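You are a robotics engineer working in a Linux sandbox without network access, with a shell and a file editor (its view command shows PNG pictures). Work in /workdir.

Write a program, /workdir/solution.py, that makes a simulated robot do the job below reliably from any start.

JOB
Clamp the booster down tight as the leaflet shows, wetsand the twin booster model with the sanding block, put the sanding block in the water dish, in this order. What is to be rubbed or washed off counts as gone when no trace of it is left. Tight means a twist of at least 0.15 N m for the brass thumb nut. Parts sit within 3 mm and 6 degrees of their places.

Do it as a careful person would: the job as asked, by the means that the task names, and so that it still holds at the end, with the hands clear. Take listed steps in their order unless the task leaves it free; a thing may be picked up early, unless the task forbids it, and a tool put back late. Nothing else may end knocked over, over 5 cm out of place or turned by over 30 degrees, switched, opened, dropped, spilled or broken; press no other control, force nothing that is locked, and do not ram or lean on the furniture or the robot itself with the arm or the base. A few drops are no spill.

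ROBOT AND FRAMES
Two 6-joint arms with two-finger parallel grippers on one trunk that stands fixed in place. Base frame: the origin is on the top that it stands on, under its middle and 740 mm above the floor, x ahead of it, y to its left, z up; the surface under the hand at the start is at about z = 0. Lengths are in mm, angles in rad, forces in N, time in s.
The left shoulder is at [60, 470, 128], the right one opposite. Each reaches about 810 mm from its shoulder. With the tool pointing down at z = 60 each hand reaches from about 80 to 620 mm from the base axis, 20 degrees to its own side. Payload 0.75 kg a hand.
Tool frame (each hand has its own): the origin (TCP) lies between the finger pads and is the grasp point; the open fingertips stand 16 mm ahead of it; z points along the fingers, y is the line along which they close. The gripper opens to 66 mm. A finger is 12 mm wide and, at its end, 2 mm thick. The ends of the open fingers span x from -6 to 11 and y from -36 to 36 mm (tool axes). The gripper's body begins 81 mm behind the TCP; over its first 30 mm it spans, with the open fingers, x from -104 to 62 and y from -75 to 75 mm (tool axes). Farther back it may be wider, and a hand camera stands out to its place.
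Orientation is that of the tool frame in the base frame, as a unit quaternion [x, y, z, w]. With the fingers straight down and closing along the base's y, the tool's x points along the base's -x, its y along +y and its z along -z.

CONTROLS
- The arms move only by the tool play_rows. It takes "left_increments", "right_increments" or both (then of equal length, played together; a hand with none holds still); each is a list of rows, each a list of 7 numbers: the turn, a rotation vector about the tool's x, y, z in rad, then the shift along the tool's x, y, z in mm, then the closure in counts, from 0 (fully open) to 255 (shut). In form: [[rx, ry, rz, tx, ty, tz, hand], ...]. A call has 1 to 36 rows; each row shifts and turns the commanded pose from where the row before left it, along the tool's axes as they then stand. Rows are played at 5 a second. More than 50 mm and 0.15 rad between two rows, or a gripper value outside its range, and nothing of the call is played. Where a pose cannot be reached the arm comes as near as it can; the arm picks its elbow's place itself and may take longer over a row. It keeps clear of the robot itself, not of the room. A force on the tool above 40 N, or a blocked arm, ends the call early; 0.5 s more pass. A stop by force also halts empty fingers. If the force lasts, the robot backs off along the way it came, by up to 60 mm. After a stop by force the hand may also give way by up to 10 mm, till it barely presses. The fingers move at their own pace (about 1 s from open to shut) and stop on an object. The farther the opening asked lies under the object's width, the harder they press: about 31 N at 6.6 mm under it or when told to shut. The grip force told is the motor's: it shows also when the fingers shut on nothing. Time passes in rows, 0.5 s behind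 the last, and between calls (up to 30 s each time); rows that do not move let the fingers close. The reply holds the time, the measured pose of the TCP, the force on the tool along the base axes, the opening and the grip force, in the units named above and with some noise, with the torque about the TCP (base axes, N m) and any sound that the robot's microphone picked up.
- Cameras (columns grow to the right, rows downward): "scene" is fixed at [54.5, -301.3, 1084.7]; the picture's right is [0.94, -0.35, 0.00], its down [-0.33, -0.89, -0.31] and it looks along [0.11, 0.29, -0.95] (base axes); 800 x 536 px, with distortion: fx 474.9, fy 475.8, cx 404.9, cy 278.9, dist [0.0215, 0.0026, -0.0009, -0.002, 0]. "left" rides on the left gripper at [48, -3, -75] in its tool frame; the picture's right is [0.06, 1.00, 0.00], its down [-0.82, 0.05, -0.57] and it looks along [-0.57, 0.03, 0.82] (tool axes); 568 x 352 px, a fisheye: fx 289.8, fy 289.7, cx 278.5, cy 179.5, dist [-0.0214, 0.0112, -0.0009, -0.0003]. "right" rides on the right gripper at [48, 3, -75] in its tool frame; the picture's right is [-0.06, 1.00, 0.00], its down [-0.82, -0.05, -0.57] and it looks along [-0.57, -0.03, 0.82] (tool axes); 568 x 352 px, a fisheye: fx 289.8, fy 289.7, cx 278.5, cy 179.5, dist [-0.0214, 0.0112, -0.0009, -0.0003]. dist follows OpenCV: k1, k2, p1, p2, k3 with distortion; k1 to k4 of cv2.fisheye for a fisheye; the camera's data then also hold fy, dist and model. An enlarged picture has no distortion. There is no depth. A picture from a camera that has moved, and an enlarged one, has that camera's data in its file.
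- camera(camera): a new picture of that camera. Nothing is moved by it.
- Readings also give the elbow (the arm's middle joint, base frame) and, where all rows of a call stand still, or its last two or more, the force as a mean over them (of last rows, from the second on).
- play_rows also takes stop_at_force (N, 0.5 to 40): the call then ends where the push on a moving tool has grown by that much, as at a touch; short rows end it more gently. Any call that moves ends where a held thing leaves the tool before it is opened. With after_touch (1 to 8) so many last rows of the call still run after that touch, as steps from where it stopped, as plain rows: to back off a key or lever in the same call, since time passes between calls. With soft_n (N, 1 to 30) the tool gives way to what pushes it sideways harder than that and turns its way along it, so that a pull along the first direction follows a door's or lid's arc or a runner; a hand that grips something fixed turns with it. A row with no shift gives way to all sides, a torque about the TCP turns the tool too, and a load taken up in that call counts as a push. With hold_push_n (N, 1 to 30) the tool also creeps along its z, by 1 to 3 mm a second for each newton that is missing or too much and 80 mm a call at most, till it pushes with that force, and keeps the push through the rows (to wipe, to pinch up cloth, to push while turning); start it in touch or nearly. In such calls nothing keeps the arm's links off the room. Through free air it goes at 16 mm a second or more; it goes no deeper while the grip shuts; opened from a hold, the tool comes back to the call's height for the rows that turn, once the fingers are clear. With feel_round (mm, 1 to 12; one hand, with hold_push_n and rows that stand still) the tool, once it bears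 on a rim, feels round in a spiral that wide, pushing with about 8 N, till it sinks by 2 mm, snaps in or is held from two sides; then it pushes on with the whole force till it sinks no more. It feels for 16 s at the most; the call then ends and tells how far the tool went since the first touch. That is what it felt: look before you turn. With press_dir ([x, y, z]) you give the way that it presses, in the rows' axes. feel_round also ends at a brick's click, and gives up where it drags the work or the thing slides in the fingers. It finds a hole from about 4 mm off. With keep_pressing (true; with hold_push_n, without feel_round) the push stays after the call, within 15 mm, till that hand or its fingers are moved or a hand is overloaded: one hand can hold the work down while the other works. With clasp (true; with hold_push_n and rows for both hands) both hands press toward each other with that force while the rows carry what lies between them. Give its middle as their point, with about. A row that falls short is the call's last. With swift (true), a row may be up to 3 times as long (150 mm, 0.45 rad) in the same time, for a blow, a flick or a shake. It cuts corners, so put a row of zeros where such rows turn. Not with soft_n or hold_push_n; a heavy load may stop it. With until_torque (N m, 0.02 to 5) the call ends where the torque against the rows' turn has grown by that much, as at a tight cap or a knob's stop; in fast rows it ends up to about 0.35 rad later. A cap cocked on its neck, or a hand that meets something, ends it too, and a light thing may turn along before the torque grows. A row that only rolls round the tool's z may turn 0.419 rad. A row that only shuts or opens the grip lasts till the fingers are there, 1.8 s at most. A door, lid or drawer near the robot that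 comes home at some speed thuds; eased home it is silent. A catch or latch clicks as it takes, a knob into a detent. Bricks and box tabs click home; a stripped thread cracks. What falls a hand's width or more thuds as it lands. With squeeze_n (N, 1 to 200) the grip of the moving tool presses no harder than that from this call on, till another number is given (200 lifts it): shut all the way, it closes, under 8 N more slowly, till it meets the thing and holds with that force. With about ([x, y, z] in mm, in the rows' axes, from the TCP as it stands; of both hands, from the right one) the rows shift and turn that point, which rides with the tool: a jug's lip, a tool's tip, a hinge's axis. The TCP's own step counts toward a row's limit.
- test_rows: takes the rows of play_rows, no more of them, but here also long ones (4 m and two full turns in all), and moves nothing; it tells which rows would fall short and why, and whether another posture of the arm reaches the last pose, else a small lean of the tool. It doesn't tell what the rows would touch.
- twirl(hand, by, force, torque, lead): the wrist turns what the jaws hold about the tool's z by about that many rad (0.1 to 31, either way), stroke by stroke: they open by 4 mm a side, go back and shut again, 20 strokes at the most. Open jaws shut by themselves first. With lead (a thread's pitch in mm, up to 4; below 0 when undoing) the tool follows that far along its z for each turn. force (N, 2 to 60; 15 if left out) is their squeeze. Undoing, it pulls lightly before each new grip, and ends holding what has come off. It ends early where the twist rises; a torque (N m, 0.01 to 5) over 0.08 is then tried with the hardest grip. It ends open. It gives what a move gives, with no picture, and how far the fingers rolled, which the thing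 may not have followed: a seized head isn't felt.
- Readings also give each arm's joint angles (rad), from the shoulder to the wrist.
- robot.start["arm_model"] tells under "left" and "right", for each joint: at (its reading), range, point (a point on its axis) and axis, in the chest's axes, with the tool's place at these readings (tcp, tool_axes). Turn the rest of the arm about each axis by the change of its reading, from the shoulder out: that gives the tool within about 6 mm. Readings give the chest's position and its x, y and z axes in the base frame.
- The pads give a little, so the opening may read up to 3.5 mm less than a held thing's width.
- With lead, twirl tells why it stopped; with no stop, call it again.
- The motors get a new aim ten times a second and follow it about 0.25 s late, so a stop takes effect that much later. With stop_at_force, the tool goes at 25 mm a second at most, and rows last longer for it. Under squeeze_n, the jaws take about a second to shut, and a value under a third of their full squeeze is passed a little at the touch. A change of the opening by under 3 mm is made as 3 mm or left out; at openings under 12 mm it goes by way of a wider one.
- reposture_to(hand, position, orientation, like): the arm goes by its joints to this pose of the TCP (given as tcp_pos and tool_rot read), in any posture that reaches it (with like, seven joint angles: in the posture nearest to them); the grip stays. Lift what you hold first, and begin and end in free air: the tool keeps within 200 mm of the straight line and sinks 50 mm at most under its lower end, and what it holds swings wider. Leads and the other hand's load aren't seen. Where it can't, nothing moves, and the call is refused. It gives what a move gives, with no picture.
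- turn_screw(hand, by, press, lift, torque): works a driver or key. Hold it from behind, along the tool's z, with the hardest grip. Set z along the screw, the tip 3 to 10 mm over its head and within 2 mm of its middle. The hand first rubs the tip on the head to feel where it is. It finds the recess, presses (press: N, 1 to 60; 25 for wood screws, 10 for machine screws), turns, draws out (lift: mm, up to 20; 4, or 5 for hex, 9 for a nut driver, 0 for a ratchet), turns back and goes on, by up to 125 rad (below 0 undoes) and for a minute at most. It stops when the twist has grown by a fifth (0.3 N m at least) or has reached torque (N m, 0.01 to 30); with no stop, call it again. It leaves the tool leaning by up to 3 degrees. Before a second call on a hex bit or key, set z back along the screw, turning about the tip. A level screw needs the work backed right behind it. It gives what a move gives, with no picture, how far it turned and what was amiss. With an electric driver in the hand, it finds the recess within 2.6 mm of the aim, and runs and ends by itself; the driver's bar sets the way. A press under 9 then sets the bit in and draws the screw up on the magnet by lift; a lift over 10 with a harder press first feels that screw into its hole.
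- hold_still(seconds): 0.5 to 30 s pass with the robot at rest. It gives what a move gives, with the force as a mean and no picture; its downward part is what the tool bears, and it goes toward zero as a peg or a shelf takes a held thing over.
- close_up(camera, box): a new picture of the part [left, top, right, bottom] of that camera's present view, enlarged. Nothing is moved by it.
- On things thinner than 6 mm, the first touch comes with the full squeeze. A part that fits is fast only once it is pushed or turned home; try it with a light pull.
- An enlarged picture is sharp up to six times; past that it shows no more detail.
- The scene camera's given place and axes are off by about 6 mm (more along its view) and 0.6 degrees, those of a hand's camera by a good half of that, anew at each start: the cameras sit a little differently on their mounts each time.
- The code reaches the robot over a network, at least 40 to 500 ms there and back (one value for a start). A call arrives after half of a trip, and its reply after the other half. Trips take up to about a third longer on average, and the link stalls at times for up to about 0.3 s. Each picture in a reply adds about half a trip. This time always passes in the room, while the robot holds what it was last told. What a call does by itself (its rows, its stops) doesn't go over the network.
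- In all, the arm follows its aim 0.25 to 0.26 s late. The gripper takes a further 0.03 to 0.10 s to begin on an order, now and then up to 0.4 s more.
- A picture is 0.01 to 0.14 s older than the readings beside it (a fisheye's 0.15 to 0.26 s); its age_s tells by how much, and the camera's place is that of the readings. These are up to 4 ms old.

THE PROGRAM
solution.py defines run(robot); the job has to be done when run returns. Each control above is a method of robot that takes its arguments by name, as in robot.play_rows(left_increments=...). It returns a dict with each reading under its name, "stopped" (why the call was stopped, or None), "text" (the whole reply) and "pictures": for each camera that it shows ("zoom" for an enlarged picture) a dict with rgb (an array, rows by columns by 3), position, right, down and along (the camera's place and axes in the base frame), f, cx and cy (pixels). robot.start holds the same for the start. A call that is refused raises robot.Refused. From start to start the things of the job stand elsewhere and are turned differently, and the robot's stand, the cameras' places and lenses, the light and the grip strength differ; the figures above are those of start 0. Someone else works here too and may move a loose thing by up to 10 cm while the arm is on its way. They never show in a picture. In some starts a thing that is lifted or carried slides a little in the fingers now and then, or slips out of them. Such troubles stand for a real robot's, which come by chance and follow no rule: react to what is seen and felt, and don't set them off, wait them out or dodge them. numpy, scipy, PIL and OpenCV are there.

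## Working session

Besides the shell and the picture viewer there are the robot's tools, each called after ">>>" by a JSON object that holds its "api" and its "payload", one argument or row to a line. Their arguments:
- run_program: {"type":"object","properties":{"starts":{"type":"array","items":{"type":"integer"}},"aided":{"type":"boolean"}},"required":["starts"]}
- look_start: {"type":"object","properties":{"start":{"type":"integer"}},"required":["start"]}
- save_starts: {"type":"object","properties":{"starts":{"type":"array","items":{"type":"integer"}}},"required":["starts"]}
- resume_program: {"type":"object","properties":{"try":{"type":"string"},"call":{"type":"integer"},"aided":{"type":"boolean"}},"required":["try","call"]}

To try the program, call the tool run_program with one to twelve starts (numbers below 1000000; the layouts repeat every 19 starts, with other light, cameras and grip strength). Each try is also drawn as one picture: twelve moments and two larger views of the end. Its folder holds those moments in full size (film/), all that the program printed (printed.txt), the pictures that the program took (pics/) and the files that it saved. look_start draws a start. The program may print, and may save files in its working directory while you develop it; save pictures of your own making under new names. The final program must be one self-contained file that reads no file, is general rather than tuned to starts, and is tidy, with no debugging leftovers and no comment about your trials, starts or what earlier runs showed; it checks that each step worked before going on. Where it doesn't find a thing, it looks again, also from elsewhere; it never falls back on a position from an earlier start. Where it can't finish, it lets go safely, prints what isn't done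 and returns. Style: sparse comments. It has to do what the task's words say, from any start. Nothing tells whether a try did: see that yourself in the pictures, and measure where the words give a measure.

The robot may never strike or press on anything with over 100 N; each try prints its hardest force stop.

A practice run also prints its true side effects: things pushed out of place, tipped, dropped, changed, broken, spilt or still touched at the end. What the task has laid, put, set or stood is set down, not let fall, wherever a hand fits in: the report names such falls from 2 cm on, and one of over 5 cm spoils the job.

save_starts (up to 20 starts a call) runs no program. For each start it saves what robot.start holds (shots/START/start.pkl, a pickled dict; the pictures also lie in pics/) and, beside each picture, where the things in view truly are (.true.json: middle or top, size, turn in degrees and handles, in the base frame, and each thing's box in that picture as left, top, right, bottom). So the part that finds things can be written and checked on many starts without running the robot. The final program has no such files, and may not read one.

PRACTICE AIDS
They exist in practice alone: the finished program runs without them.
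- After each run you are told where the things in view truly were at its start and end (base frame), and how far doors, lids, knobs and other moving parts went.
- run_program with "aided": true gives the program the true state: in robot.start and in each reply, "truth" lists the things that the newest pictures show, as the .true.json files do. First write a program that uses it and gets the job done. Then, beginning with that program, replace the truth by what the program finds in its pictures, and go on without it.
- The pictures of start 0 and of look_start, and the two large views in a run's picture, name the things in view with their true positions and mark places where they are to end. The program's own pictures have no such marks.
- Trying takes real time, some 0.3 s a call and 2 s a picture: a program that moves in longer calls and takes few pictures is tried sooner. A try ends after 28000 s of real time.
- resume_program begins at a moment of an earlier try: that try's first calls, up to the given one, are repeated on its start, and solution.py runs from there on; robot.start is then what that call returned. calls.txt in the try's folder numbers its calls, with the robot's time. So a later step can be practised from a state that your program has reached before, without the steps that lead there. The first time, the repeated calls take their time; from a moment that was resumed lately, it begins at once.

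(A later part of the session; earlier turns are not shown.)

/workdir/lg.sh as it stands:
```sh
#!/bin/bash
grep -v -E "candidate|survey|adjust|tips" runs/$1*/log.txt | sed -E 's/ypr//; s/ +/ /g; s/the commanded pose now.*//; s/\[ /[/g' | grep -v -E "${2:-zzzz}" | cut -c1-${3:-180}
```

View /workdir/runs/041_start21/film.png

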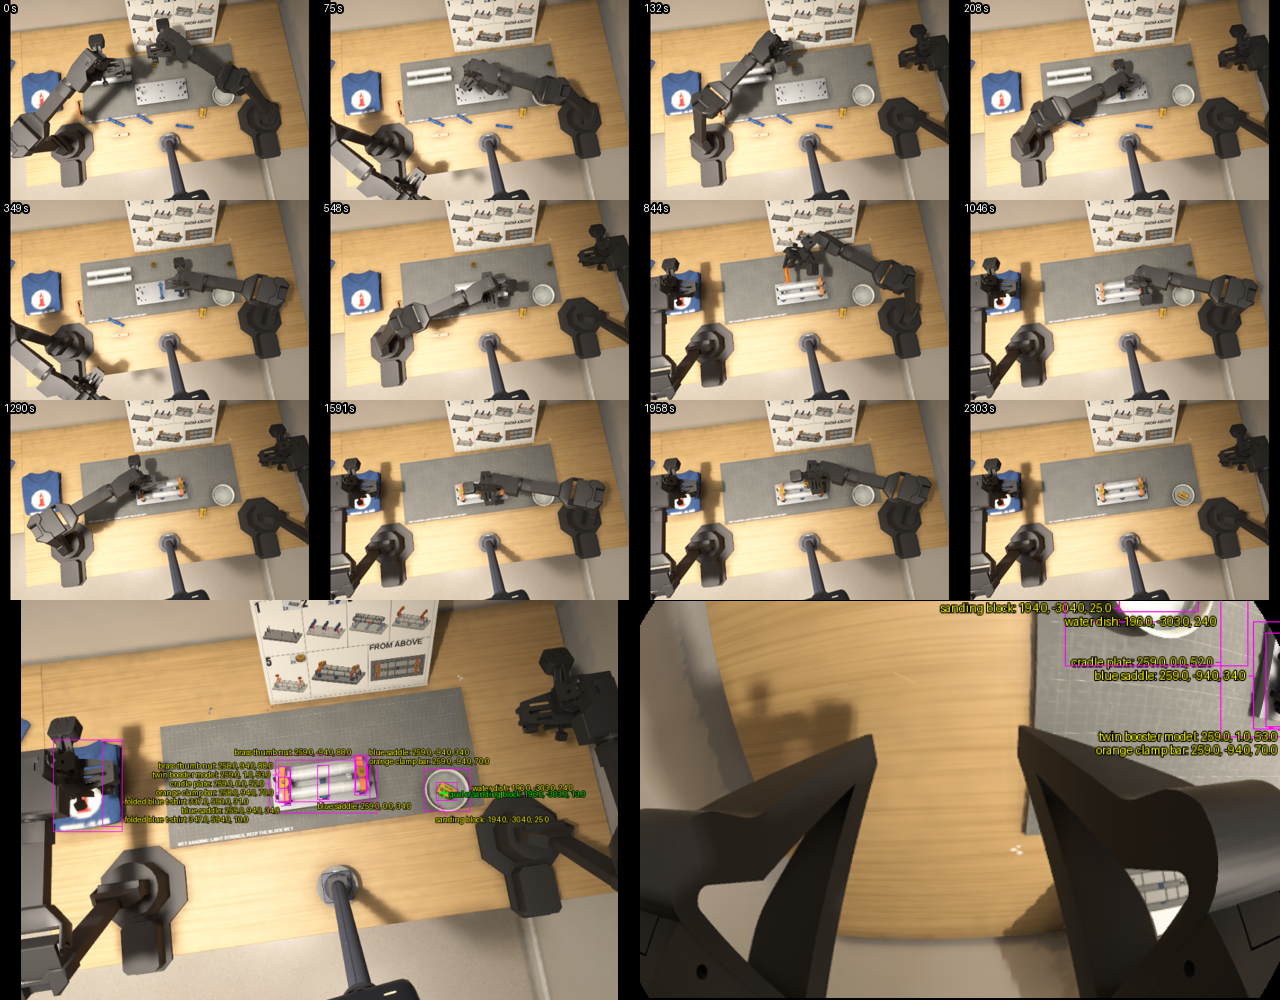

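```bash
cd /workdir && ./lg.sh 041_start21 "rub|settle|rose|opened|resynced" 200 | head -230
```

```text
[28] fit plate 0.75/0.78 [257.6 -0.6 7.2] [89.4 -0.1 -0.7] moved [-7.2 -0.3 -1.2]
[32] fit plate 0.80/0.77 [258. -0.3 8.9] [89.7 0. -0.4] moved [-1.3 1. 1. ]
[36] fit plate 0.85/0.74 [256.6 -1.5 8.5] [91.1 -0.1 -0.7] moved [-3.1 -1.4 0.7]
[40] fit plate 0.76/0.88 [259.8 4.2 9. ] [90.4 -0.2 -0.2] moved [-0.1 0.7 1.3]
[44] fit plate 0.58/0.66 [260.1 2. 9.4] [90.1 0.1 -0.1] moved [-0. -0.4 1.6]
[52] fit plate 0.70/0.76 [260.7 10.3 15.6] [88.5 -1.4 1.7] moved [1. 7.8 7.6]
[56] fit plate 0.86/0.74 [265.7 0.7 7.4] [89.8 -0.7 -1.2] moved [-0.6 1. -0.7]
[60] fit plate 0.82/0.67 [262.9 -0.3 5.9] [89.7 -0.5 -0.5] moved [-2.3 -0.4 -2.2]
[64] fit plate 0.72/0.94 [265.4 -2. 7.2] [89.7 -0.2 0.1] moved [0.1 -1. -0.5]
[68] fit plate 0.69/0.64 [266.2 -2. 8.8] [90. -0.1 0.1] moved [0.5 -0.5 1.3]
[68] CHECKPOINT finding the things t 148.5 cpu 26
[68] direct saddle left 0 2.0
[73] fit saddle 0.83/1.00 [141.1 102.5 5.5] [141. 7.5 -5.6] moved [1.7 -0. 0.2]
[75] fit saddle 0.81/1.00 [141.1 102.6 5.8] [141.1 7.4 -5.3] moved [0. 0. 0.4]
[78] l {'stop_at_force': 12} at [139.4 105.8 29.2] f [0.3, 0.7, 2.0] gap 29.9 
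[80] shut 13.3 33.3 [-0.7 0.2 0.3]
[83] fit saddle 0.88/0.77 hold [-0.9 -0. 0.7 0.6 0. 0.1]
[87] fit saddle 0.86/0.77 hold [-0.9 0. 0.7 0.5 -0. 0.1]
[87] fit plate 0.87/0.24 [265.5 -1. 8.1] [89.7 0. 0.2] moved [0.3 0.7 0.6]
[89] fit saddle 0.88/0.77 hold [-0.9 -0.1 0.7 0.6 0. 0.1]
[89] fit plate 0.86/0.26 [265.7 -1. 8.1] [89.7 0.1 0.1] moved [0.2 0. 0. ]
[95] l {'hold_push_n': 5} at [267.8 -1.3 45.3] f [0.6, 1.1, 12.6] gap 13.3 
[95] pressed [-0.2 -0.1 1.4 -0. -0.1 -0.1]
[100] fit saddle 0.86/1.00 seat [0.1 0.1 1.2 0.3 -0.3 -0.1]
[100] CHECKPOINT fitting a saddle t 210.6 cpu 29
[100] via saddle right 32 [100. -80. 0.] [105. 0. 0.]
[109] fit saddle 0.10/0.73 [87.9 -93.3 5.6] [171.2 1.3 -1.4] moved [13.3 -4.1 5.4]
[109] MISHAP fitting a saddle Mishap('the saddle is not where it was seen') 
[130] direct saddle right 0 4.93657357734222
[136] fit saddle 0.94/1.00 [106.1 -9.8 -0.5] [164.3 -0. 0.6] moved [1.5 -0. -1. ]
[138] fit saddle 0.92/1.00 [106.1 -9.6 -0.3] [164.3 -0. 0.6] moved [0. 0.2 -0.3]
[142] r {'stop_at_force': 12} at [107.1 -6.6 22.5] f [0.2, 1.2, 1.6] gap 29.9 
[144] shut 13.3 33.2 [-0.3 -0.8 -0.2]
[147] fit saddle 0.84/0.74 hold [-1.2 0.1 -0. 0. 0.4 -0. ]
[151] fit saddle 0.78/0.74 hold [-1.1 0.1 -0. -0. 0.4 -0. ]
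[151] fit plate 0.57/0.13 [266.2 -2.3 8.8] [89. 0.7 -0.1] moved [0.5 -1.3 0.7]
[153] fit saddle 0.77/0.74 hold [-1.1 0.1 -0. -0.1 0.4 -0. ]
[153] fit plate 0.63/0.17 [266.2 -2.1 8.4] [89.3 0.6 -0.5] moved [-0. 0.2 -0.4]
[158] r {'hold_push_n': 5} at [266.3 -96.3 45.5] f [-0.3, -1.6, 6.5] gap 13.3 
[158] pressed [-0.1 0.5 1.1 0.2 -0.6 -0. ]
[163] fit saddle 0.83/0.76 seat [0.5 0.4 -0.1 0.2 -0.7 0.1]
[163] CHECKPOINT fitting a saddle t 356.2 cpu 53
[163] direct saddle left 0 2.3530049648437332
[172] fit saddle 0.93/1.00 [144.6 243.1 5. ] [146.9 9.7 -6.3] moved [-0.6 -0.2 -6.5]
[174] fit saddle 0.90/1.00 [144.6 243. 5.1] [146.9 10. -6.3] moved [0. -0.2 0.1]
[177] l {'stop_at_force': 12} at [139.1 240.1 27.1] f [0.6, -0.5, 3.4] gap 30.3 
[179] shut 13.6 33.2 [0.4 -0.5 1.1]
[182] fit saddle 0.87/0.85 hold [0.6 0. 0.4 0.2 -0. -0. ]
[186] fit saddle 0.84/0.85 hold [0.6 0.1 0.4 0.1 -0. 0. ]
[186] fit plate 0.73/0.15 [264.8 -1.5 7.4] [89.6 -0.2 0.1] moved [-1.4 0.6 -1. ]
[188] fit saddle 0.87/0.85 hold [0.6 0.1 0.4 0.1 0. -0. ]
[188] fit plate 0.77/0.19 [265.2 -1.5 7.3] [89.6 -0.3 0. ] moved [0.4 -0. -0.1]
[194] l {'hold_push_n': 5} at [268.8 93.3 44.7] f [0.7, -0.4, 4.2] gap 13.6 
[194] pressed [-0.9 0.1 1.6 -0.1 -0.1 -0.1]
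[199] fit saddle 0.85/0.85 seat [-0.3 0.7 1.2 0.5 0.2 -0.2]
[199] CHECKPOINT fitting a saddle t 431.7 cpu 55
[199] direct booster left 0 3.9533333333333314
[204] fit booster 0.72/0.54 [380.5 250.1 6.7] [-90.4 -0.9 2.6] moved [-0.5 0.9 -3.4]
[206] fit booster 0.72/0.50 [380.1 250.3 6.9] [-90.3 -0.5 1.9] moved [0.1 0.2 -1.3]
[209] l {'stop_at_force': 12} at [401.7 271.8 33. ] f [0.8, -0.4, 1.9] gap 39.4 
[211] shut 29.2 32.5 [-0.9 -0.3 0.3]
[214] fit booster 0.72/0.42 hold [-1.1 -0.5 1.4 1.9 1. -0. ]
[218] fit booster 0.77/0.42 hold [-1.3 -0.2 1.6 1.2 0.7 0. ]
[218] fit plate 0.60/0.22 [267.2 -2.2 5.7] [89.7 0.2 -0.1] moved [2. -0.7 -1.6]
[222] fit booster 0.64/0.42 hold [-1.2 -0.2 1.6 1.2 0.6 0.1]
[225] l {'stop_at_force': 10} at [243. -22.6 84.7] f [-0.4, -1.2, 2.4] gap 29.2 
[231] l {'hold_push_n': 5} at [243.6 -24. 60.8] f [0.2, 0.5, 5.5] gap 29.2 
[231] pressed [-0.6 -1.4 4.8 -0.3 -0. 0. ]
[232] l {'hold_push_n': 5} at [243.6 -24. 60.8] f [-0.3, 1.1, 5.5] gap 29.2 
[232] pressed [-0.6 -1.4 4.8 -0.3 -0. 0. ]
[233] l {'hold_push_n': 5, 'feel_round': 4} at [242.1 -21.2 60.7] f [4.0, -6.3, 4.4] gap 29.2 the left tool went since the first touch: [-1.4, 2.7, -0.5]
[233] pressed [-1.7 1.3 4.9 -0.5 -1. 0.1]
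[234] l {'hold_push_n': 5} at [242.1 -21. 60.6] f [5.0, -9.4, 4.2] gap 29.2 
[234] pressed [-1.7 1.5 4.8 -0.5 -1. 0.1]
[235] l {'hold_push_n': 5, 'feel_round': 4} at [241.9 -21.4 60.2] f [4.8, -2.0, 5.9] gap 29.2 the left tool went since the first touch: [-0.2, -0.5, -0.4]
[235] pressed [-2.1 1.3 4.6 -0.3 -1. 0.4]
[235] MISHAP fitting a booster Mishap('the booster does not go down to its seat') 
[244] fit booster 0.61/0.43 hold [-1.2 -0.6 0.7 2.9 1.1 0.5]
[246] l {'hold_push_n': 3} at [359.7 143.7 30. ] f [-0.6, 1.2, 3.1] gap 29.2 
[246] set down, above by -0.1867026226572932
[267] direct booster left 0 3.9533333333333305
[273] fit booster 0.69/0.51 [360.8 174.6 7.2] [134.6 -0.7 2.7] moved [-0.5 0.9 -1.2]
[275] fit booster 0.74/0.49 [360. 175.3 7.3] [134.6 -0.3 2.6] moved [-1.3 0.3 -0.9]
[281] l {'stop_at_force': 12} at [359.5 143.6 32.7] f [0.7, -1.0, 2.1] gap 39.1 
[283] shut 29.2 33.1 [-0.2 -0.1 -0. ]
[286] fit booster 0.67/0.42 hold [-2. -0.5 1.2 1.9 0.3 -0. ]
[290] fit booster 0.77/0.42 hold [-2.1 -0.3 1.4 1.5 0.1 -0. ]
[290] fit plate 0.63/0.23 [266.8 -2.1 6.1] [89.5 0.2 0. ] moved [-0.3 0.1 0.4]
[294] fit booster 0.64/0.42 hold [-2. -0.3 1.3 1.5 0.1 -0. ]
[300] l {'stop_at_force': 10} at [243. -20.6 84.2] f [0.0, -1.4, 0.9] gap 29.2 
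[306] l {'hold_push_n': 5} at [243.2 -22.5 59.9] f [-1.3, 0.4, 6.0] gap 29.2 
[306] pressed [-0.6 -0.5 4.2 -0.2 -0.2 0.1]
[311] fit booster 0.75/0.50 seat [0.3 1.3 4.1 2. -0.2 0.1]
[311] CHECKPOINT fitting a booster t 692.3 cpu 75
[311] direct bar left 32 10.428621404469478
[316] fit bar 0.82/0.64 [78.2 232.4 -1.7] [-0.7 -1.8 -1.2] moved [-0.1 0.1 -3.1]
[318] fit bar 0.85/0.59 [76.8 232.3 -0.3] [-0.8 1.3 -1.3] moved [-0.9 -0.2 -0.3]
[321] l {'stop_at_force': 12} at [76.5 224.5 28.6] f [0.3, -1.4, 2.4] gap 30.3 
[322] shut 13.3 32.9 [-0.2 -0.1 1. ]
[325] fit bar 0.87/0.41 hold [0. 0.2 1.4 -0.1 -1. -0.1]
[329] fit bar 0.88/0.43 hold [-0. 0. 1.7 0.4 -0.2 0. ]
[329] fit plate 0.81/0.12 [265.1 -1.1 7.3] [89.9 0.2 0.2] moved [-1.7 1.1 1.2]
[331] fit bar 0.88/0.44 hold [-0. -0.3 1.7 1.1 -0.3 0.4]
[331] fit plate 0.82/0.13 [265.4 -1.4 7.2] [89.8 0.4 0.3] moved [0.3 -0.3 -0.1]
[337] l {'hold_push_n': 5} at [256.1 -96.1 110.3] f [-2.4, 2.2, 6.2] gap 13.3 
[337] pressed [0.4 -0.5 25.6 0.1 -0.6 -0. ]
[338] l {'hold_push_n': 5} at [256. -96. 110.1] f [-1.7, 0.2, 6.8] gap 13.3 
[338] pressed [0.4 -0.3 25.4 0.2 -0.6 0. ]
[339] l {'hold_push_n': 5, 'feel_round': 4} at [255.5 -95.3 87.2] f [0.5, -9.9, 5.9] gap 13.3 the left tool went since the first touch: [-0.3, 0.4, -22.8] stopped in row 6 (left hand): it sank and bea
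[339] pressed [-0.2 0.1 2.5 -0. -0.5 -0.3]
[344] fit bar 0.82/0.55 seat [-0.7 0.2 2.7 -0.8 -0.1 -0.2]
[344] CHECKPOINT fitting a bar t 762.0 cpu 77
[344] meeting bar left 10 -20 [0. 28.8 21.4] 7.5 [320 60 185] 20 [[0.9, -0.0, 1.9, 0.5, 0.5, -2.6], [0.9, 0.6, 1.1, 0.8, 1.2, -2.6], [0.8, -0.3, 2.0, 0.4, 0.8, -2.5], [0.7, 0.4, 1.0, 0.8, 1.4, -2.6]]
[349] fit bar 0.80/1.00 [239.7 408.1 4.3] [-41.9 88.3 -139.3] moved [-1.9 0.5 -3.7]
[351] fit bar 0.79/0.99 [239.5 408.1 4.7] [-27. 88.9 -124.5] moved [0.3 -0.3 -2.3]
[355] l {'stop_at_force': 12} at [241.5 425.2 21.2] f [1.3, -1.3, 1.6] gap 26.2 
[357] shut 9.5 32.9 [-0.6 0.2 -0.2]
[360] fit bar 0.75/0.57 hold [-1.8 0.1 1.1 0.1 0.5 0.1]
[365] fit bar 0.78/0.56 hold [-2. 0.1 1.3 0.1 0.2 0.1]
[371] fit bar 0.90/0.58 [319.4 64.1 179.5] [-83.6 46.5 11.2] moved [-0.1 -2.1 5.2]
[373] fit bar 0.87/0.47 [319.2 63.9 179.5] [-83.6 46.4 11.2] moved [-0.2 -0.2 0.1]
[374] r {'stop_at_force': 15} at [349.9 35.9 206.4] f [0.0, -0.6, 2.1] gap 30.3 
[374] taker [0.9 -0.4 -2.4 -0.3 0.1 -0.4]
[375] r {'stop_at_force': 15} at [345.7 46.6 196.5] f [-4.7, -5.5, -1.1] gap 30.3 
[375] taker [0.4 -0.9 -1.4 -0.3 0.1 -0.3]
[376] taken 12.6 [-3.2, -3.4, 0.4] 9.5 [2.8, -2.2, -2.5]
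[382] fit bar 0.85/0.39 hold [-1.3 0.1 -1. -0.6 -0.5 0.3]
[386] fit bar 0.86/0.39 hold [-1. 0. -1.2 -0.4 -0.1 0.2]
[388] r {'hold_push_n': 3} at [360.4 45.4 27.9] f [-1.3, -1.5, 5.0] gap 12.6 
[388] set down, above by 0.021165741195467547
[392] direct bar left 0 2.949999999999971
[400] fit bar 0.92/0.61 [359. 76.5 6.4] [180. 0.3 -0.2] moved [-1.5 1.8 -1.7]
[402] fit bar 0.91/0.61 [359.1 76.6 6.4] [179.9 0.1 -0.4] moved [0.3 -0.3 -1.6]
[406] l {'stop_at_force': 12} at [359.3 74.2 40.8] f [1.1, -0.8, 2.2] gap 29.6 
[408] shut 13.3 32.8 [-0.5 0.6 -0.7]
[411] fit bar 0.85/0.45 hold [-0.7 0.1 0.7 0.1 -0.1 0. ]
[415] fit bar 0.85/0.45 hold [-0.7 0. 0.7 0.2 -0.1 0.1]
[415] fit plate 0.74/0.22 [264.5 -2.3 9.8] [89.7 0. -0. ] moved [-0.9 -1. 2.7]
[417] fit bar 0.86/0.45 hold [-0.7 0. 0.7 0.2 -0.1 0.1]
[417] fit plate 0.72/0.20 [264.9 -2.1 8.5] [89.8 -0.3 -0.2] moved [0.4 0.3 -1.3]
[420] l {'hold_push_n': 5} at [262.4 92.6 89.4] f [1.1, 0.9, 7.9] gap 13.3 
[420] pressed [0.2 0.1 0.7 0.2 -0.4 0. ]
[425] fit bar 0.92/0.57 seat [-0.2 -0.2 0.4 0.6 -0.2 -0. ]
[425] CHECKPOINT fitting a bar t 934.3 cpu 82
[425] via nut left -10 [360. 0. 8.] [0. 0. 0.]
[430] fit nut 0.67/0.79 [411.5 17.6 7.5] [-0. -1.7 0.1] moved [-1.7 0.7 0.1]
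[432] fit nut 0.68/0.79 [411.3 17.2 7.3] [0.4 -1.6 -0.2] moved [0.3 -0.3 -0.7]
[435] l {'stop_at_force': 12} at [409. 16.8 31.3] f [1.3, -0.4, 2.4] gap 42.2 
[437] shut 24.8 33.2 [-0.9 1.3 -2.5]
[440] fit nut 0.80/0.57 hold [-1.9 -0.1 -0.7 0.4 -1.2 -0. ]
[444] fit nut 0.82/0.58 hold [-1.9 -0.1 -0.7 0.5 -1.1 -0. ]
[446] l {'hold_push_n': 3} at [358.7 -0.2 27.3] f [-1.3, 3.3, 2.2] gap 24.8 
[446] set down, above by -1.1190292434718963
[450] direct nut right 0 0.0
[458] fit nut 0.71/0.81 [363.3 -3.1 9.4] [-1.9 0.1 0.8] moved [1.2 -2.9 2.6]
[460] fit nut 0.70/0.80 [363.3 -3.1 9.4] [-4.2 -0.3 0.9] moved [-0. 0.1 0. ]
[467] r {'stop_at_force': 12} at [362.7 -2.3 34.2] f [0.7, 0.7, 1.4] gap 41.8 
[469] shut 24.5 33.4 [-0.6 -0.2 -4.1]
[472] fit nut 0.62/0.55 hold [-0.7 -0.1 -3.3 0.9 -1.5 0. ]
[476] fit nut 0.60/0.55 hold [-0.6 -0.1 -3.3 0.8 -1.2 -0. ]
[476] fit plate 0.78/0.18 [265.3 -1.9 10.4] [89.6 0.9 -0.3] moved [0.4 0.1 1.9]
[478] fit nut 0.61/0.55 hold [-0.5 -0.1 -3.4 1.1 -1.3 -0. ]
[478] fit plate 0.75/0.17 [265.3 -1.2 9.9] [89.6 0.8 -0.3] moved [-0. 0.7 -0.5]
[483] r {'hold_push_n': 5} at [265. -94.7 112.5] f [-0.2, -2.2, 9.0] gap 24.5 
[483] pressed [0.8 -0. 13.2 -0. -0.1 -0.1]
[484] r {'hold_push_n': 5} at [265. -94.8 112.3] f [-0.3, -1.6, 7.3] gap 24.5 
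[484] pressed [0.8 -0.1 13. -0. -0.1 -0.1]
[485] r {'hold_push_n': 5, 'feel_round': 4} at [264.5 -96.1 104.7] f [0.9, 0.5, 2.4] gap 24.5 the right tool went since the first touch: [-0.3, -1.2, -7.4] stopped in row 6 (right hand): it sank and b
[485] pressed [0.3 -1.4 5.4 0.1 -0.1 -0.1]
[486] r {'until_torque': 0.3, 'hold_push_n': 2} at [263.6 -95.5 103.7] f [-0.2, 0.1, 8.4] gap 24.5 
[486] nut 4.4 at [263.6 -95.5 103.7] f [-0.2, 0.1, 8.4] twist 0.06 24.5
[491] nut 9.2 at [263.6 -94.8 102.1] f [1.2, 2.2, -0.4] twist 0.04 24.5
[496] nut 14.0 at [263.1 -95.5 102.2] f [-1.2, -3.3, 0.2] twist 0.04 24.5
[501] nut 18.8 at [262.9 -95.8 102.9] f [-0.1, 0.8, 0.0] twist 0.10 24.5
[506] nut 23.5 at [263.1 -95.8 103.7] f [-0.6, 1.0, 0.1] twist 0.07 24.5
[510] nut 28.3 at [263.1 -96. 103.4] f [0.7, 1.3, 0.6] twist 0.03 24.5
[514] nut 29.7 at [263.6 -97. 103.9] f [-1.0, -2.9, 0.6] twist 0.06 24.8
[515] nut 31.1 at [262.7 -97. 103.8] f [-1.1, -2.7, -0.3] twist 0.02 24.8
[516] nut 32.5 at [262.5 -95.4 103.7] f [-1.1, -1.6, 0.2] twist 0.03 24.5
[517] nut 33.1 at [262.9 -95.3 103.7] f [2.4, 4.1, 0.6] twist 0.04 24.5
[521] nut 34.5 at [264.2 -98. 104.1] f [-2.2, -4.4, -0.2] twist 0.09 24.5
[522] nut 35.9 at [261.8 -97.2 103.8] f [-1.8, -3.1, -0.4] twist 0.05 24.8
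[523] nut 37.3 at [261.8 -95. 103.7] f [-0.6, 2.3, 0.1] twist 0.13 24.5
[524] nut 37.7 at [262.4 -94.6 103.7] f [-0.6, -0.7, 0.2] twist 0.01 24.5
[530] nut 39.0 at [263.8 -96.9 104.1] f [-0.4, 0.1, -0.3] twist 0.16 24.8
[531] nut 39.4 at [263.5 -97.1 104.1] f [-1.0, -1.7, -0.1] twist 0.20 24.8
[534] nut 39.7 at [263.3 -97.1 103.9] f [-1.2, -2.3, 0.7] twist 0.21 24.8
[537] nut 40.0 at [263. -97. 103.9] f [-0.7, -0.8, 3.9] twist 0.29 24.8
[540] nut 40.4 at [262.5 -96.8 103.9] f [-1.2, -2.7, 0.6] twist 0.31 24.8
[543] nut 40.7 at [262.2 -96.6 103.9] f [0.0, -2.0, 0.1] twist 0.40 24.8
[549] CHECKPOINT fitting a nut t 1192.1 cpu 89
[549] via nut right 0 [360. 0. 8.] [0. 0. 0.]
[554] fit nut 0.67/0.81 [357.1 -376.7 10.8] [1.2 -0.8 -0.2] moved [-3.5 0.9 3.5]
[556] fit nut 0.70/0.80 [357.3 -376.6 10.3] [0.3 -0.6 -1. ] moved [-0.1 0. 0.8]
[560] r {'stop_at_force': 12} at [357.8 -377. 31.8] f [0.4, -0.6, 2.2] gap 41.8 
[561] shut 25.2 33.2 [-0.4 -0.5 -0. ]
[564] fit nut 0.66/0.58 hold [-0.8 0.1 0.2 -0.4 -0.3 0.1]
[568] fit nut 0.65/0.58 hold [-0.9 0.1 0.2 -0.4 -0.6 0.1]
[570] r {'hold_push_n': 3} at [361.4 -0.2 29.9] f [-2.6, -4.1, 3.3] gap 25.2 
[570] set down, above by 0.7155418879838571
[574] direct nut left 0 0.0
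[582] fit nut 0.74/0.81 [361.9 2. 8.4] [-0.4 0.3 -0.8] moved [-0.1 2.2 -0.3]
[584] fit nut 0.75/0.80 [361.9 2.2 7.7] [-2.5 -0.3 -1.3] moved [0. 0.2 -0.6]
[589] l {'stop_at_force': 12} at [361.2 1.6 33.1] f [1.3, -1.7, 1.9] gap 42.8 
[591] shut 25.2 33.0 [-0.7 -0.6 0.4]
[594] fit nut 0.71/0.57 hold [0.8 0.1 1. -0.4 -1. 0.1]
[598] fit nut 0.70/0.57 hold [0.9 0.1 0.9 -0.2 -0.5 0. ]
[598] fit plate 0.83/0.18 [265.1 -1.6 7.6] [89.5 -0.2 -0.2] moved [-0.2 -0.4 -2.3]
[600] fit nut 0.66/0.57 hold [0.8 0.1 0.9 -0.3 -0.6 -0. ]
[600] fit plate 0.82/0.17 [264.9 -1.8 8.1] [89.5 -0.3 -0.3] moved [-0.2 -0.2 0.5]
[605] l {'hold_push_n': 5} at [266. 93.2 108.5] f [0.2, -0.4, 3.0] gap 25.2 
[605] pressed [-0.2 0.6 7.6 0.2 -0.1 0. ]
[606] l {'until_torque': 0.3, 'hold_push_n': 2} at [265.4 93.1 107.6] f [-1.3, 2.3, 0.8] gap 25.2 
[606] nut 3.4 at [265.4 93.1 107.6] f [-1.3, 2.3, 0.8] twist 0.04 25.2
[611] l {'until_torque': 0.3, 'hold_push_n': 2} at [266.7 92.9 105.3] f [1.7, -2.3, 7.9] gap 25.2 
[611] nut 8.2 at [266.7 92.9 105.3] f [1.7, -2.3, 7.9] twist 0.02 25.2
[616] nut 13.0 at [265.9 93.4 102.7] f [0.1, -0.7, 2.0] twist -0.03 25.2
[620] nut 17.8 at [266. 93. 101.6] f [-1.6, 2.3, 0.7] twist 0.07 25.2
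[624] nut 22.6 at [265.9 93.2 100.9] f [-1.1, 1.5, -0.2] twist 0.06 24.5
[629] nut 27.4 at [265.5 93.5 100. ] f [0.0, -1.4, -0.4] twist 0.04 24.5
[634] nut 28.8 at [265.2 93.5 100.3] f [0.3, -2.2, 0.9] twist 0.00 24.5
[635] nut 30.2 at [264.9 93.3 100.2] f [1.3, -0.3, -0.7] twist 0.02 24.5
[636] nut 31.6 at [264.7 93.4 100.3] f [-2.0, 2.1, 1.2] twist 0.02 24.5
[637] nut 32.2 at [264.7 93.5 100.2] f [0.0, -1.3, 0.1] twist 0.02 24.5
[642] nut 33.6 at [265.3 93.4 100.8] f [1.2, -0.5, 0.3] twist 0.08 24.8
[643] nut 35.0 at [264.7 93.3 100.8] f [1.3, -2.4, -0.6] twist 0.04 24.5
[644] nut 36.4 at [264.6 93.5 100.8] f [-0.3, -0.6, 0.6] twist 0.08 24.5
[645] nut 37.0 at [264.5 93.6 100.6] f [1.6, -3.8, 0.8] twist 0.12 24.5
[650] nut 37.3 at [264.9 94.3 101.2] f [0.7, -2.0, 0.4] twist 0.11 24.8
[653] nut 38.7 at [265. 93.4 101.1] f [-0.3, -0.9, 0.0] twist 0.23 24.5
```

```bash
cd /workdir && ./lg.sh 041_start21 "rub|settle|rose|opened|resynced" 200 | tail -n +231; for f in runs/03[0-9]*/log.txt runs/041*/log.txt; do grep -B3 -h "fit booster.*seat" $f | grep -E "seat" | sed -E 's/ +/ /g' | sed "s|^|$f |"; done; for f in runs/03[0-9]*/log.txt runs/041*/log.txt; do awk '/fit booster/{b=1} /fit bar|fit saddle|fit nut/{b=0} /pressed/{if(b) print FILENAME, $0}' $f; done | sed -E 's/ +/ /g'
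```

```text
[654] nut 39.0 at [264.8 93.3 101.3] f [-0.2, -0.7, -1.4] twist 0.30 24.5
[657] nut 39.4 at [264.6 93.3 101.3] f [-0.1, -1.7, -0.5] twist 0.33 24.5
[663] CHECKPOINT fitting a nut t 1426.5 cpu 94
[668] fit plate 0.60/0.59 [264. -1.9 4.3] [89.7 0.2 0.8] moved [-0.9 -0.1 -3.8]
[668] direct block right -10 1.6666666666666667
[673] fit block 0.66/1.00 [133.2 -191.1 6.6] [163.9 19.5 -1.5] moved [2.3 0.1 2.2]
[675] fit block 0.60/1.00 [131.1 -190.7 4.9] [165. 7.4 -1.2] moved [-2.1 0.4 -1.7]
[678] r {'stop_at_force': 12} at [126.7 -190.6 32.7] f [0.5, 0.0, 3.4] gap 42.2 
[680] shut 25.8 32.5 [-0.2 -0.8 0.1]
[683] fit block 0.88/0.79 hold [-0. -0.1 1.5 -0. 3.5 -0.1]
[687] fit block 0.93/0.79 hold [-0.1 -0.1 1.8 0.1 3.3 -0. ]
[687] fit dish 0.67/0.67 [198.9 -304.8 10. ] [1.9 -0.6 0. ] moved [-0.9 6.2 -0.7]
[695] fit block 0.86/0.79 hold [-0. -0. 1.5 -0.1 3.4 -0. ]
[695] fit plate 0.90/0.13 [265. 0. 7.1] [89.7 0.2 -0.1] moved [0.1 1.8 -1. ]
[737] CHECKPOINT zone t 1650.7 cpu 101
[738] fit block 0.85/0.79 hold [0.1 -0.1 1.4 0. 4. 0.2]
[742] fit block 0.94/0.79 hold [0.1 -0.1 1.4 0.1 4. 0.2]
[742] fit dish 0.64/0.72 [197.9 -305.6 9.9] [2.3 -0.3 -0.3] moved [-1.1 -0.8 -0. ]
[750] fit block 0.86/0.79 hold [0.1 -0.1 1.4 -0. 4. 0.2]
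[750] fit plate 0.86/0.14 [265.1 -1.8 6.9] [89.7 0.2 -0.1] moved [0.1 -1.8 -0.2]
[799] CHECKPOINT zone t 1867.7 cpu 103
[800] fit block 0.84/0.80 hold [0.3 -0.1 1.2 0. 4.7 0.2]
[804] fit block 0.94/0.80 hold [0.3 -0.1 1.2 0.2 4.6 0.2]
[804] fit dish 0.68/0.76 [197.7 -305.6 10. ] [2.4 -0.2 -0.3] moved [-0.1 0. 0. ]
[812] fit block 0.87/0.79 hold [0.2 -0. 1.1 -0. 4.7 0.2]
[812] fit plate 0.89/0.11 [264.3 -1.9 6.6] [89.7 0.2 -0.1] moved [-0.9 -0. -0.3]
[850] CHECKPOINT zone t 2035.7 cpu 105
[851] fit block 0.88/0.80 hold [0.3 -0.1 1.1 0. 5.2 0.1]
[855] fit block 0.94/0.80 hold [0.3 -0.1 1.1 0.1 5.1 0.2]
[855] fit dish 0.65/0.71 [198. -305.5 10. ] [2.4 -0.3 -0.2] moved [0.3 0.1 0. ]
[863] fit block 0.88/0.79 hold [0.4 -0.1 1.1 0.2 5.3 0.2]
[863] fit plate 0.85/0.11 [264.4 -1.8 6.9] [89.7 0.2 -0.1] moved [0.1 0. 0.3]
[912] CHECKPOINT zone t 2253.3 cpu 107
[917] fit plate 0.59/0.54 [264.3 -2.2 3.6] [89.7 0.2 0.8] moved [-0.1 -0.4 -3.4]
[917] traces [[5.0, 3.0, 2.0, 5.0, 11.0], [4.0, 6.0, 4.0, 6.0, 18.0]]
[917] CHECKPOINT sanding t 2262.4 cpu 107
[918] fit block 0.87/0.80 hold [0.7 -0.1 0.7 0.2 6.9 0.2]
[922] fit block 0.94/0.80 hold [0.5 -0.1 0.9 0.1 6. 0.2]
[922] fit dish 0.69/0.77 [197.6 -305.6 10.2] [2.3 0. -0.3] moved [-0.4 -0. 0.2]
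[925] r {'hold_push_n': 2} at [196.6 -305.5 41.7] f [0.7, -0.2, 2.6] gap 25.8 
[925] in dish, above by 0.13971843541835938
[930] fit block 0.68/0.97 [196.1 -306.7 15.7] [52.6 2.3 -0.9] moved [-1.4 -1.9 0.4]
[930] CHECKPOINT putting the block in the dish t 2285.3 cpu 108
[941] END t 2303.1 cpu 109
runs/036_start101/log.txt [264] fit booster 0.51/0.52 seat [ 1.3 0.1 1. -0.4 -0.3 -0. ]
runs/036_start110/log.txt [238] fit booster 0.71/0.62 seat [-0.6 0.3 1.9 2.4 0. 0. ]
runs/041_start120/log.txt [244] fit booster 0.49/0.48 seat [-0.7 1.8 4.2 -0.3 -0.7 -0.3]
runs/041_start21/log.txt [311] fit booster 0.75/0.50 seat [ 0.3 1.3 4.1 2. -0.2 0.1]
runs/036_start101/log.txt [257] pressed [-0.8 0.6 14.6 -0.4 0.2 -0.2]
runs/036_start101/log.txt [258] pressed [-1. 0.6 14.5 -0.4 0.2 -0.2]
runs/036_start101/log.txt [259] pressed [-1.1 0.5 3.8 -0.1 0.8 -0.1]
runs/036_start110/log.txt [233] pressed [-0.6 -0.1 2.4 -0.1 -0.2 0. ]
runs/041_start120/log.txt [238] pressed [-1.9 0.1 13.5 -0.5 0.1 0.3]
runs/041_start120/log.txt [239] pressed [-0.8 0.4 4. -0.3 -0.1 0.3]
runs/041_start21/log.txt [231] pressed [-0.6 -1.4 4.8 -0.3 -0. 0. ]
runs/041_start21/log.txt [232] pressed [-0.6 -1.4 4.8 -0.3 -0. 0. ]
runs/041_start21/log.txt [233] pressed [-1.7 1.3 4.9 -0.5 -1. 0.1]
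runs/041_start21/log.txt [234] pressed [-1.7 1.5 4.8 -0.5 -1. 0.1]
runs/041_start21/log.txt [235] pressed [-2.1 1.3 4.6 -0.3 -1. 0.4]
runs/041_start21/log.txt [306] pressed [-0.6 -0.5 4.2 -0.2 -0.2 0.1]
```

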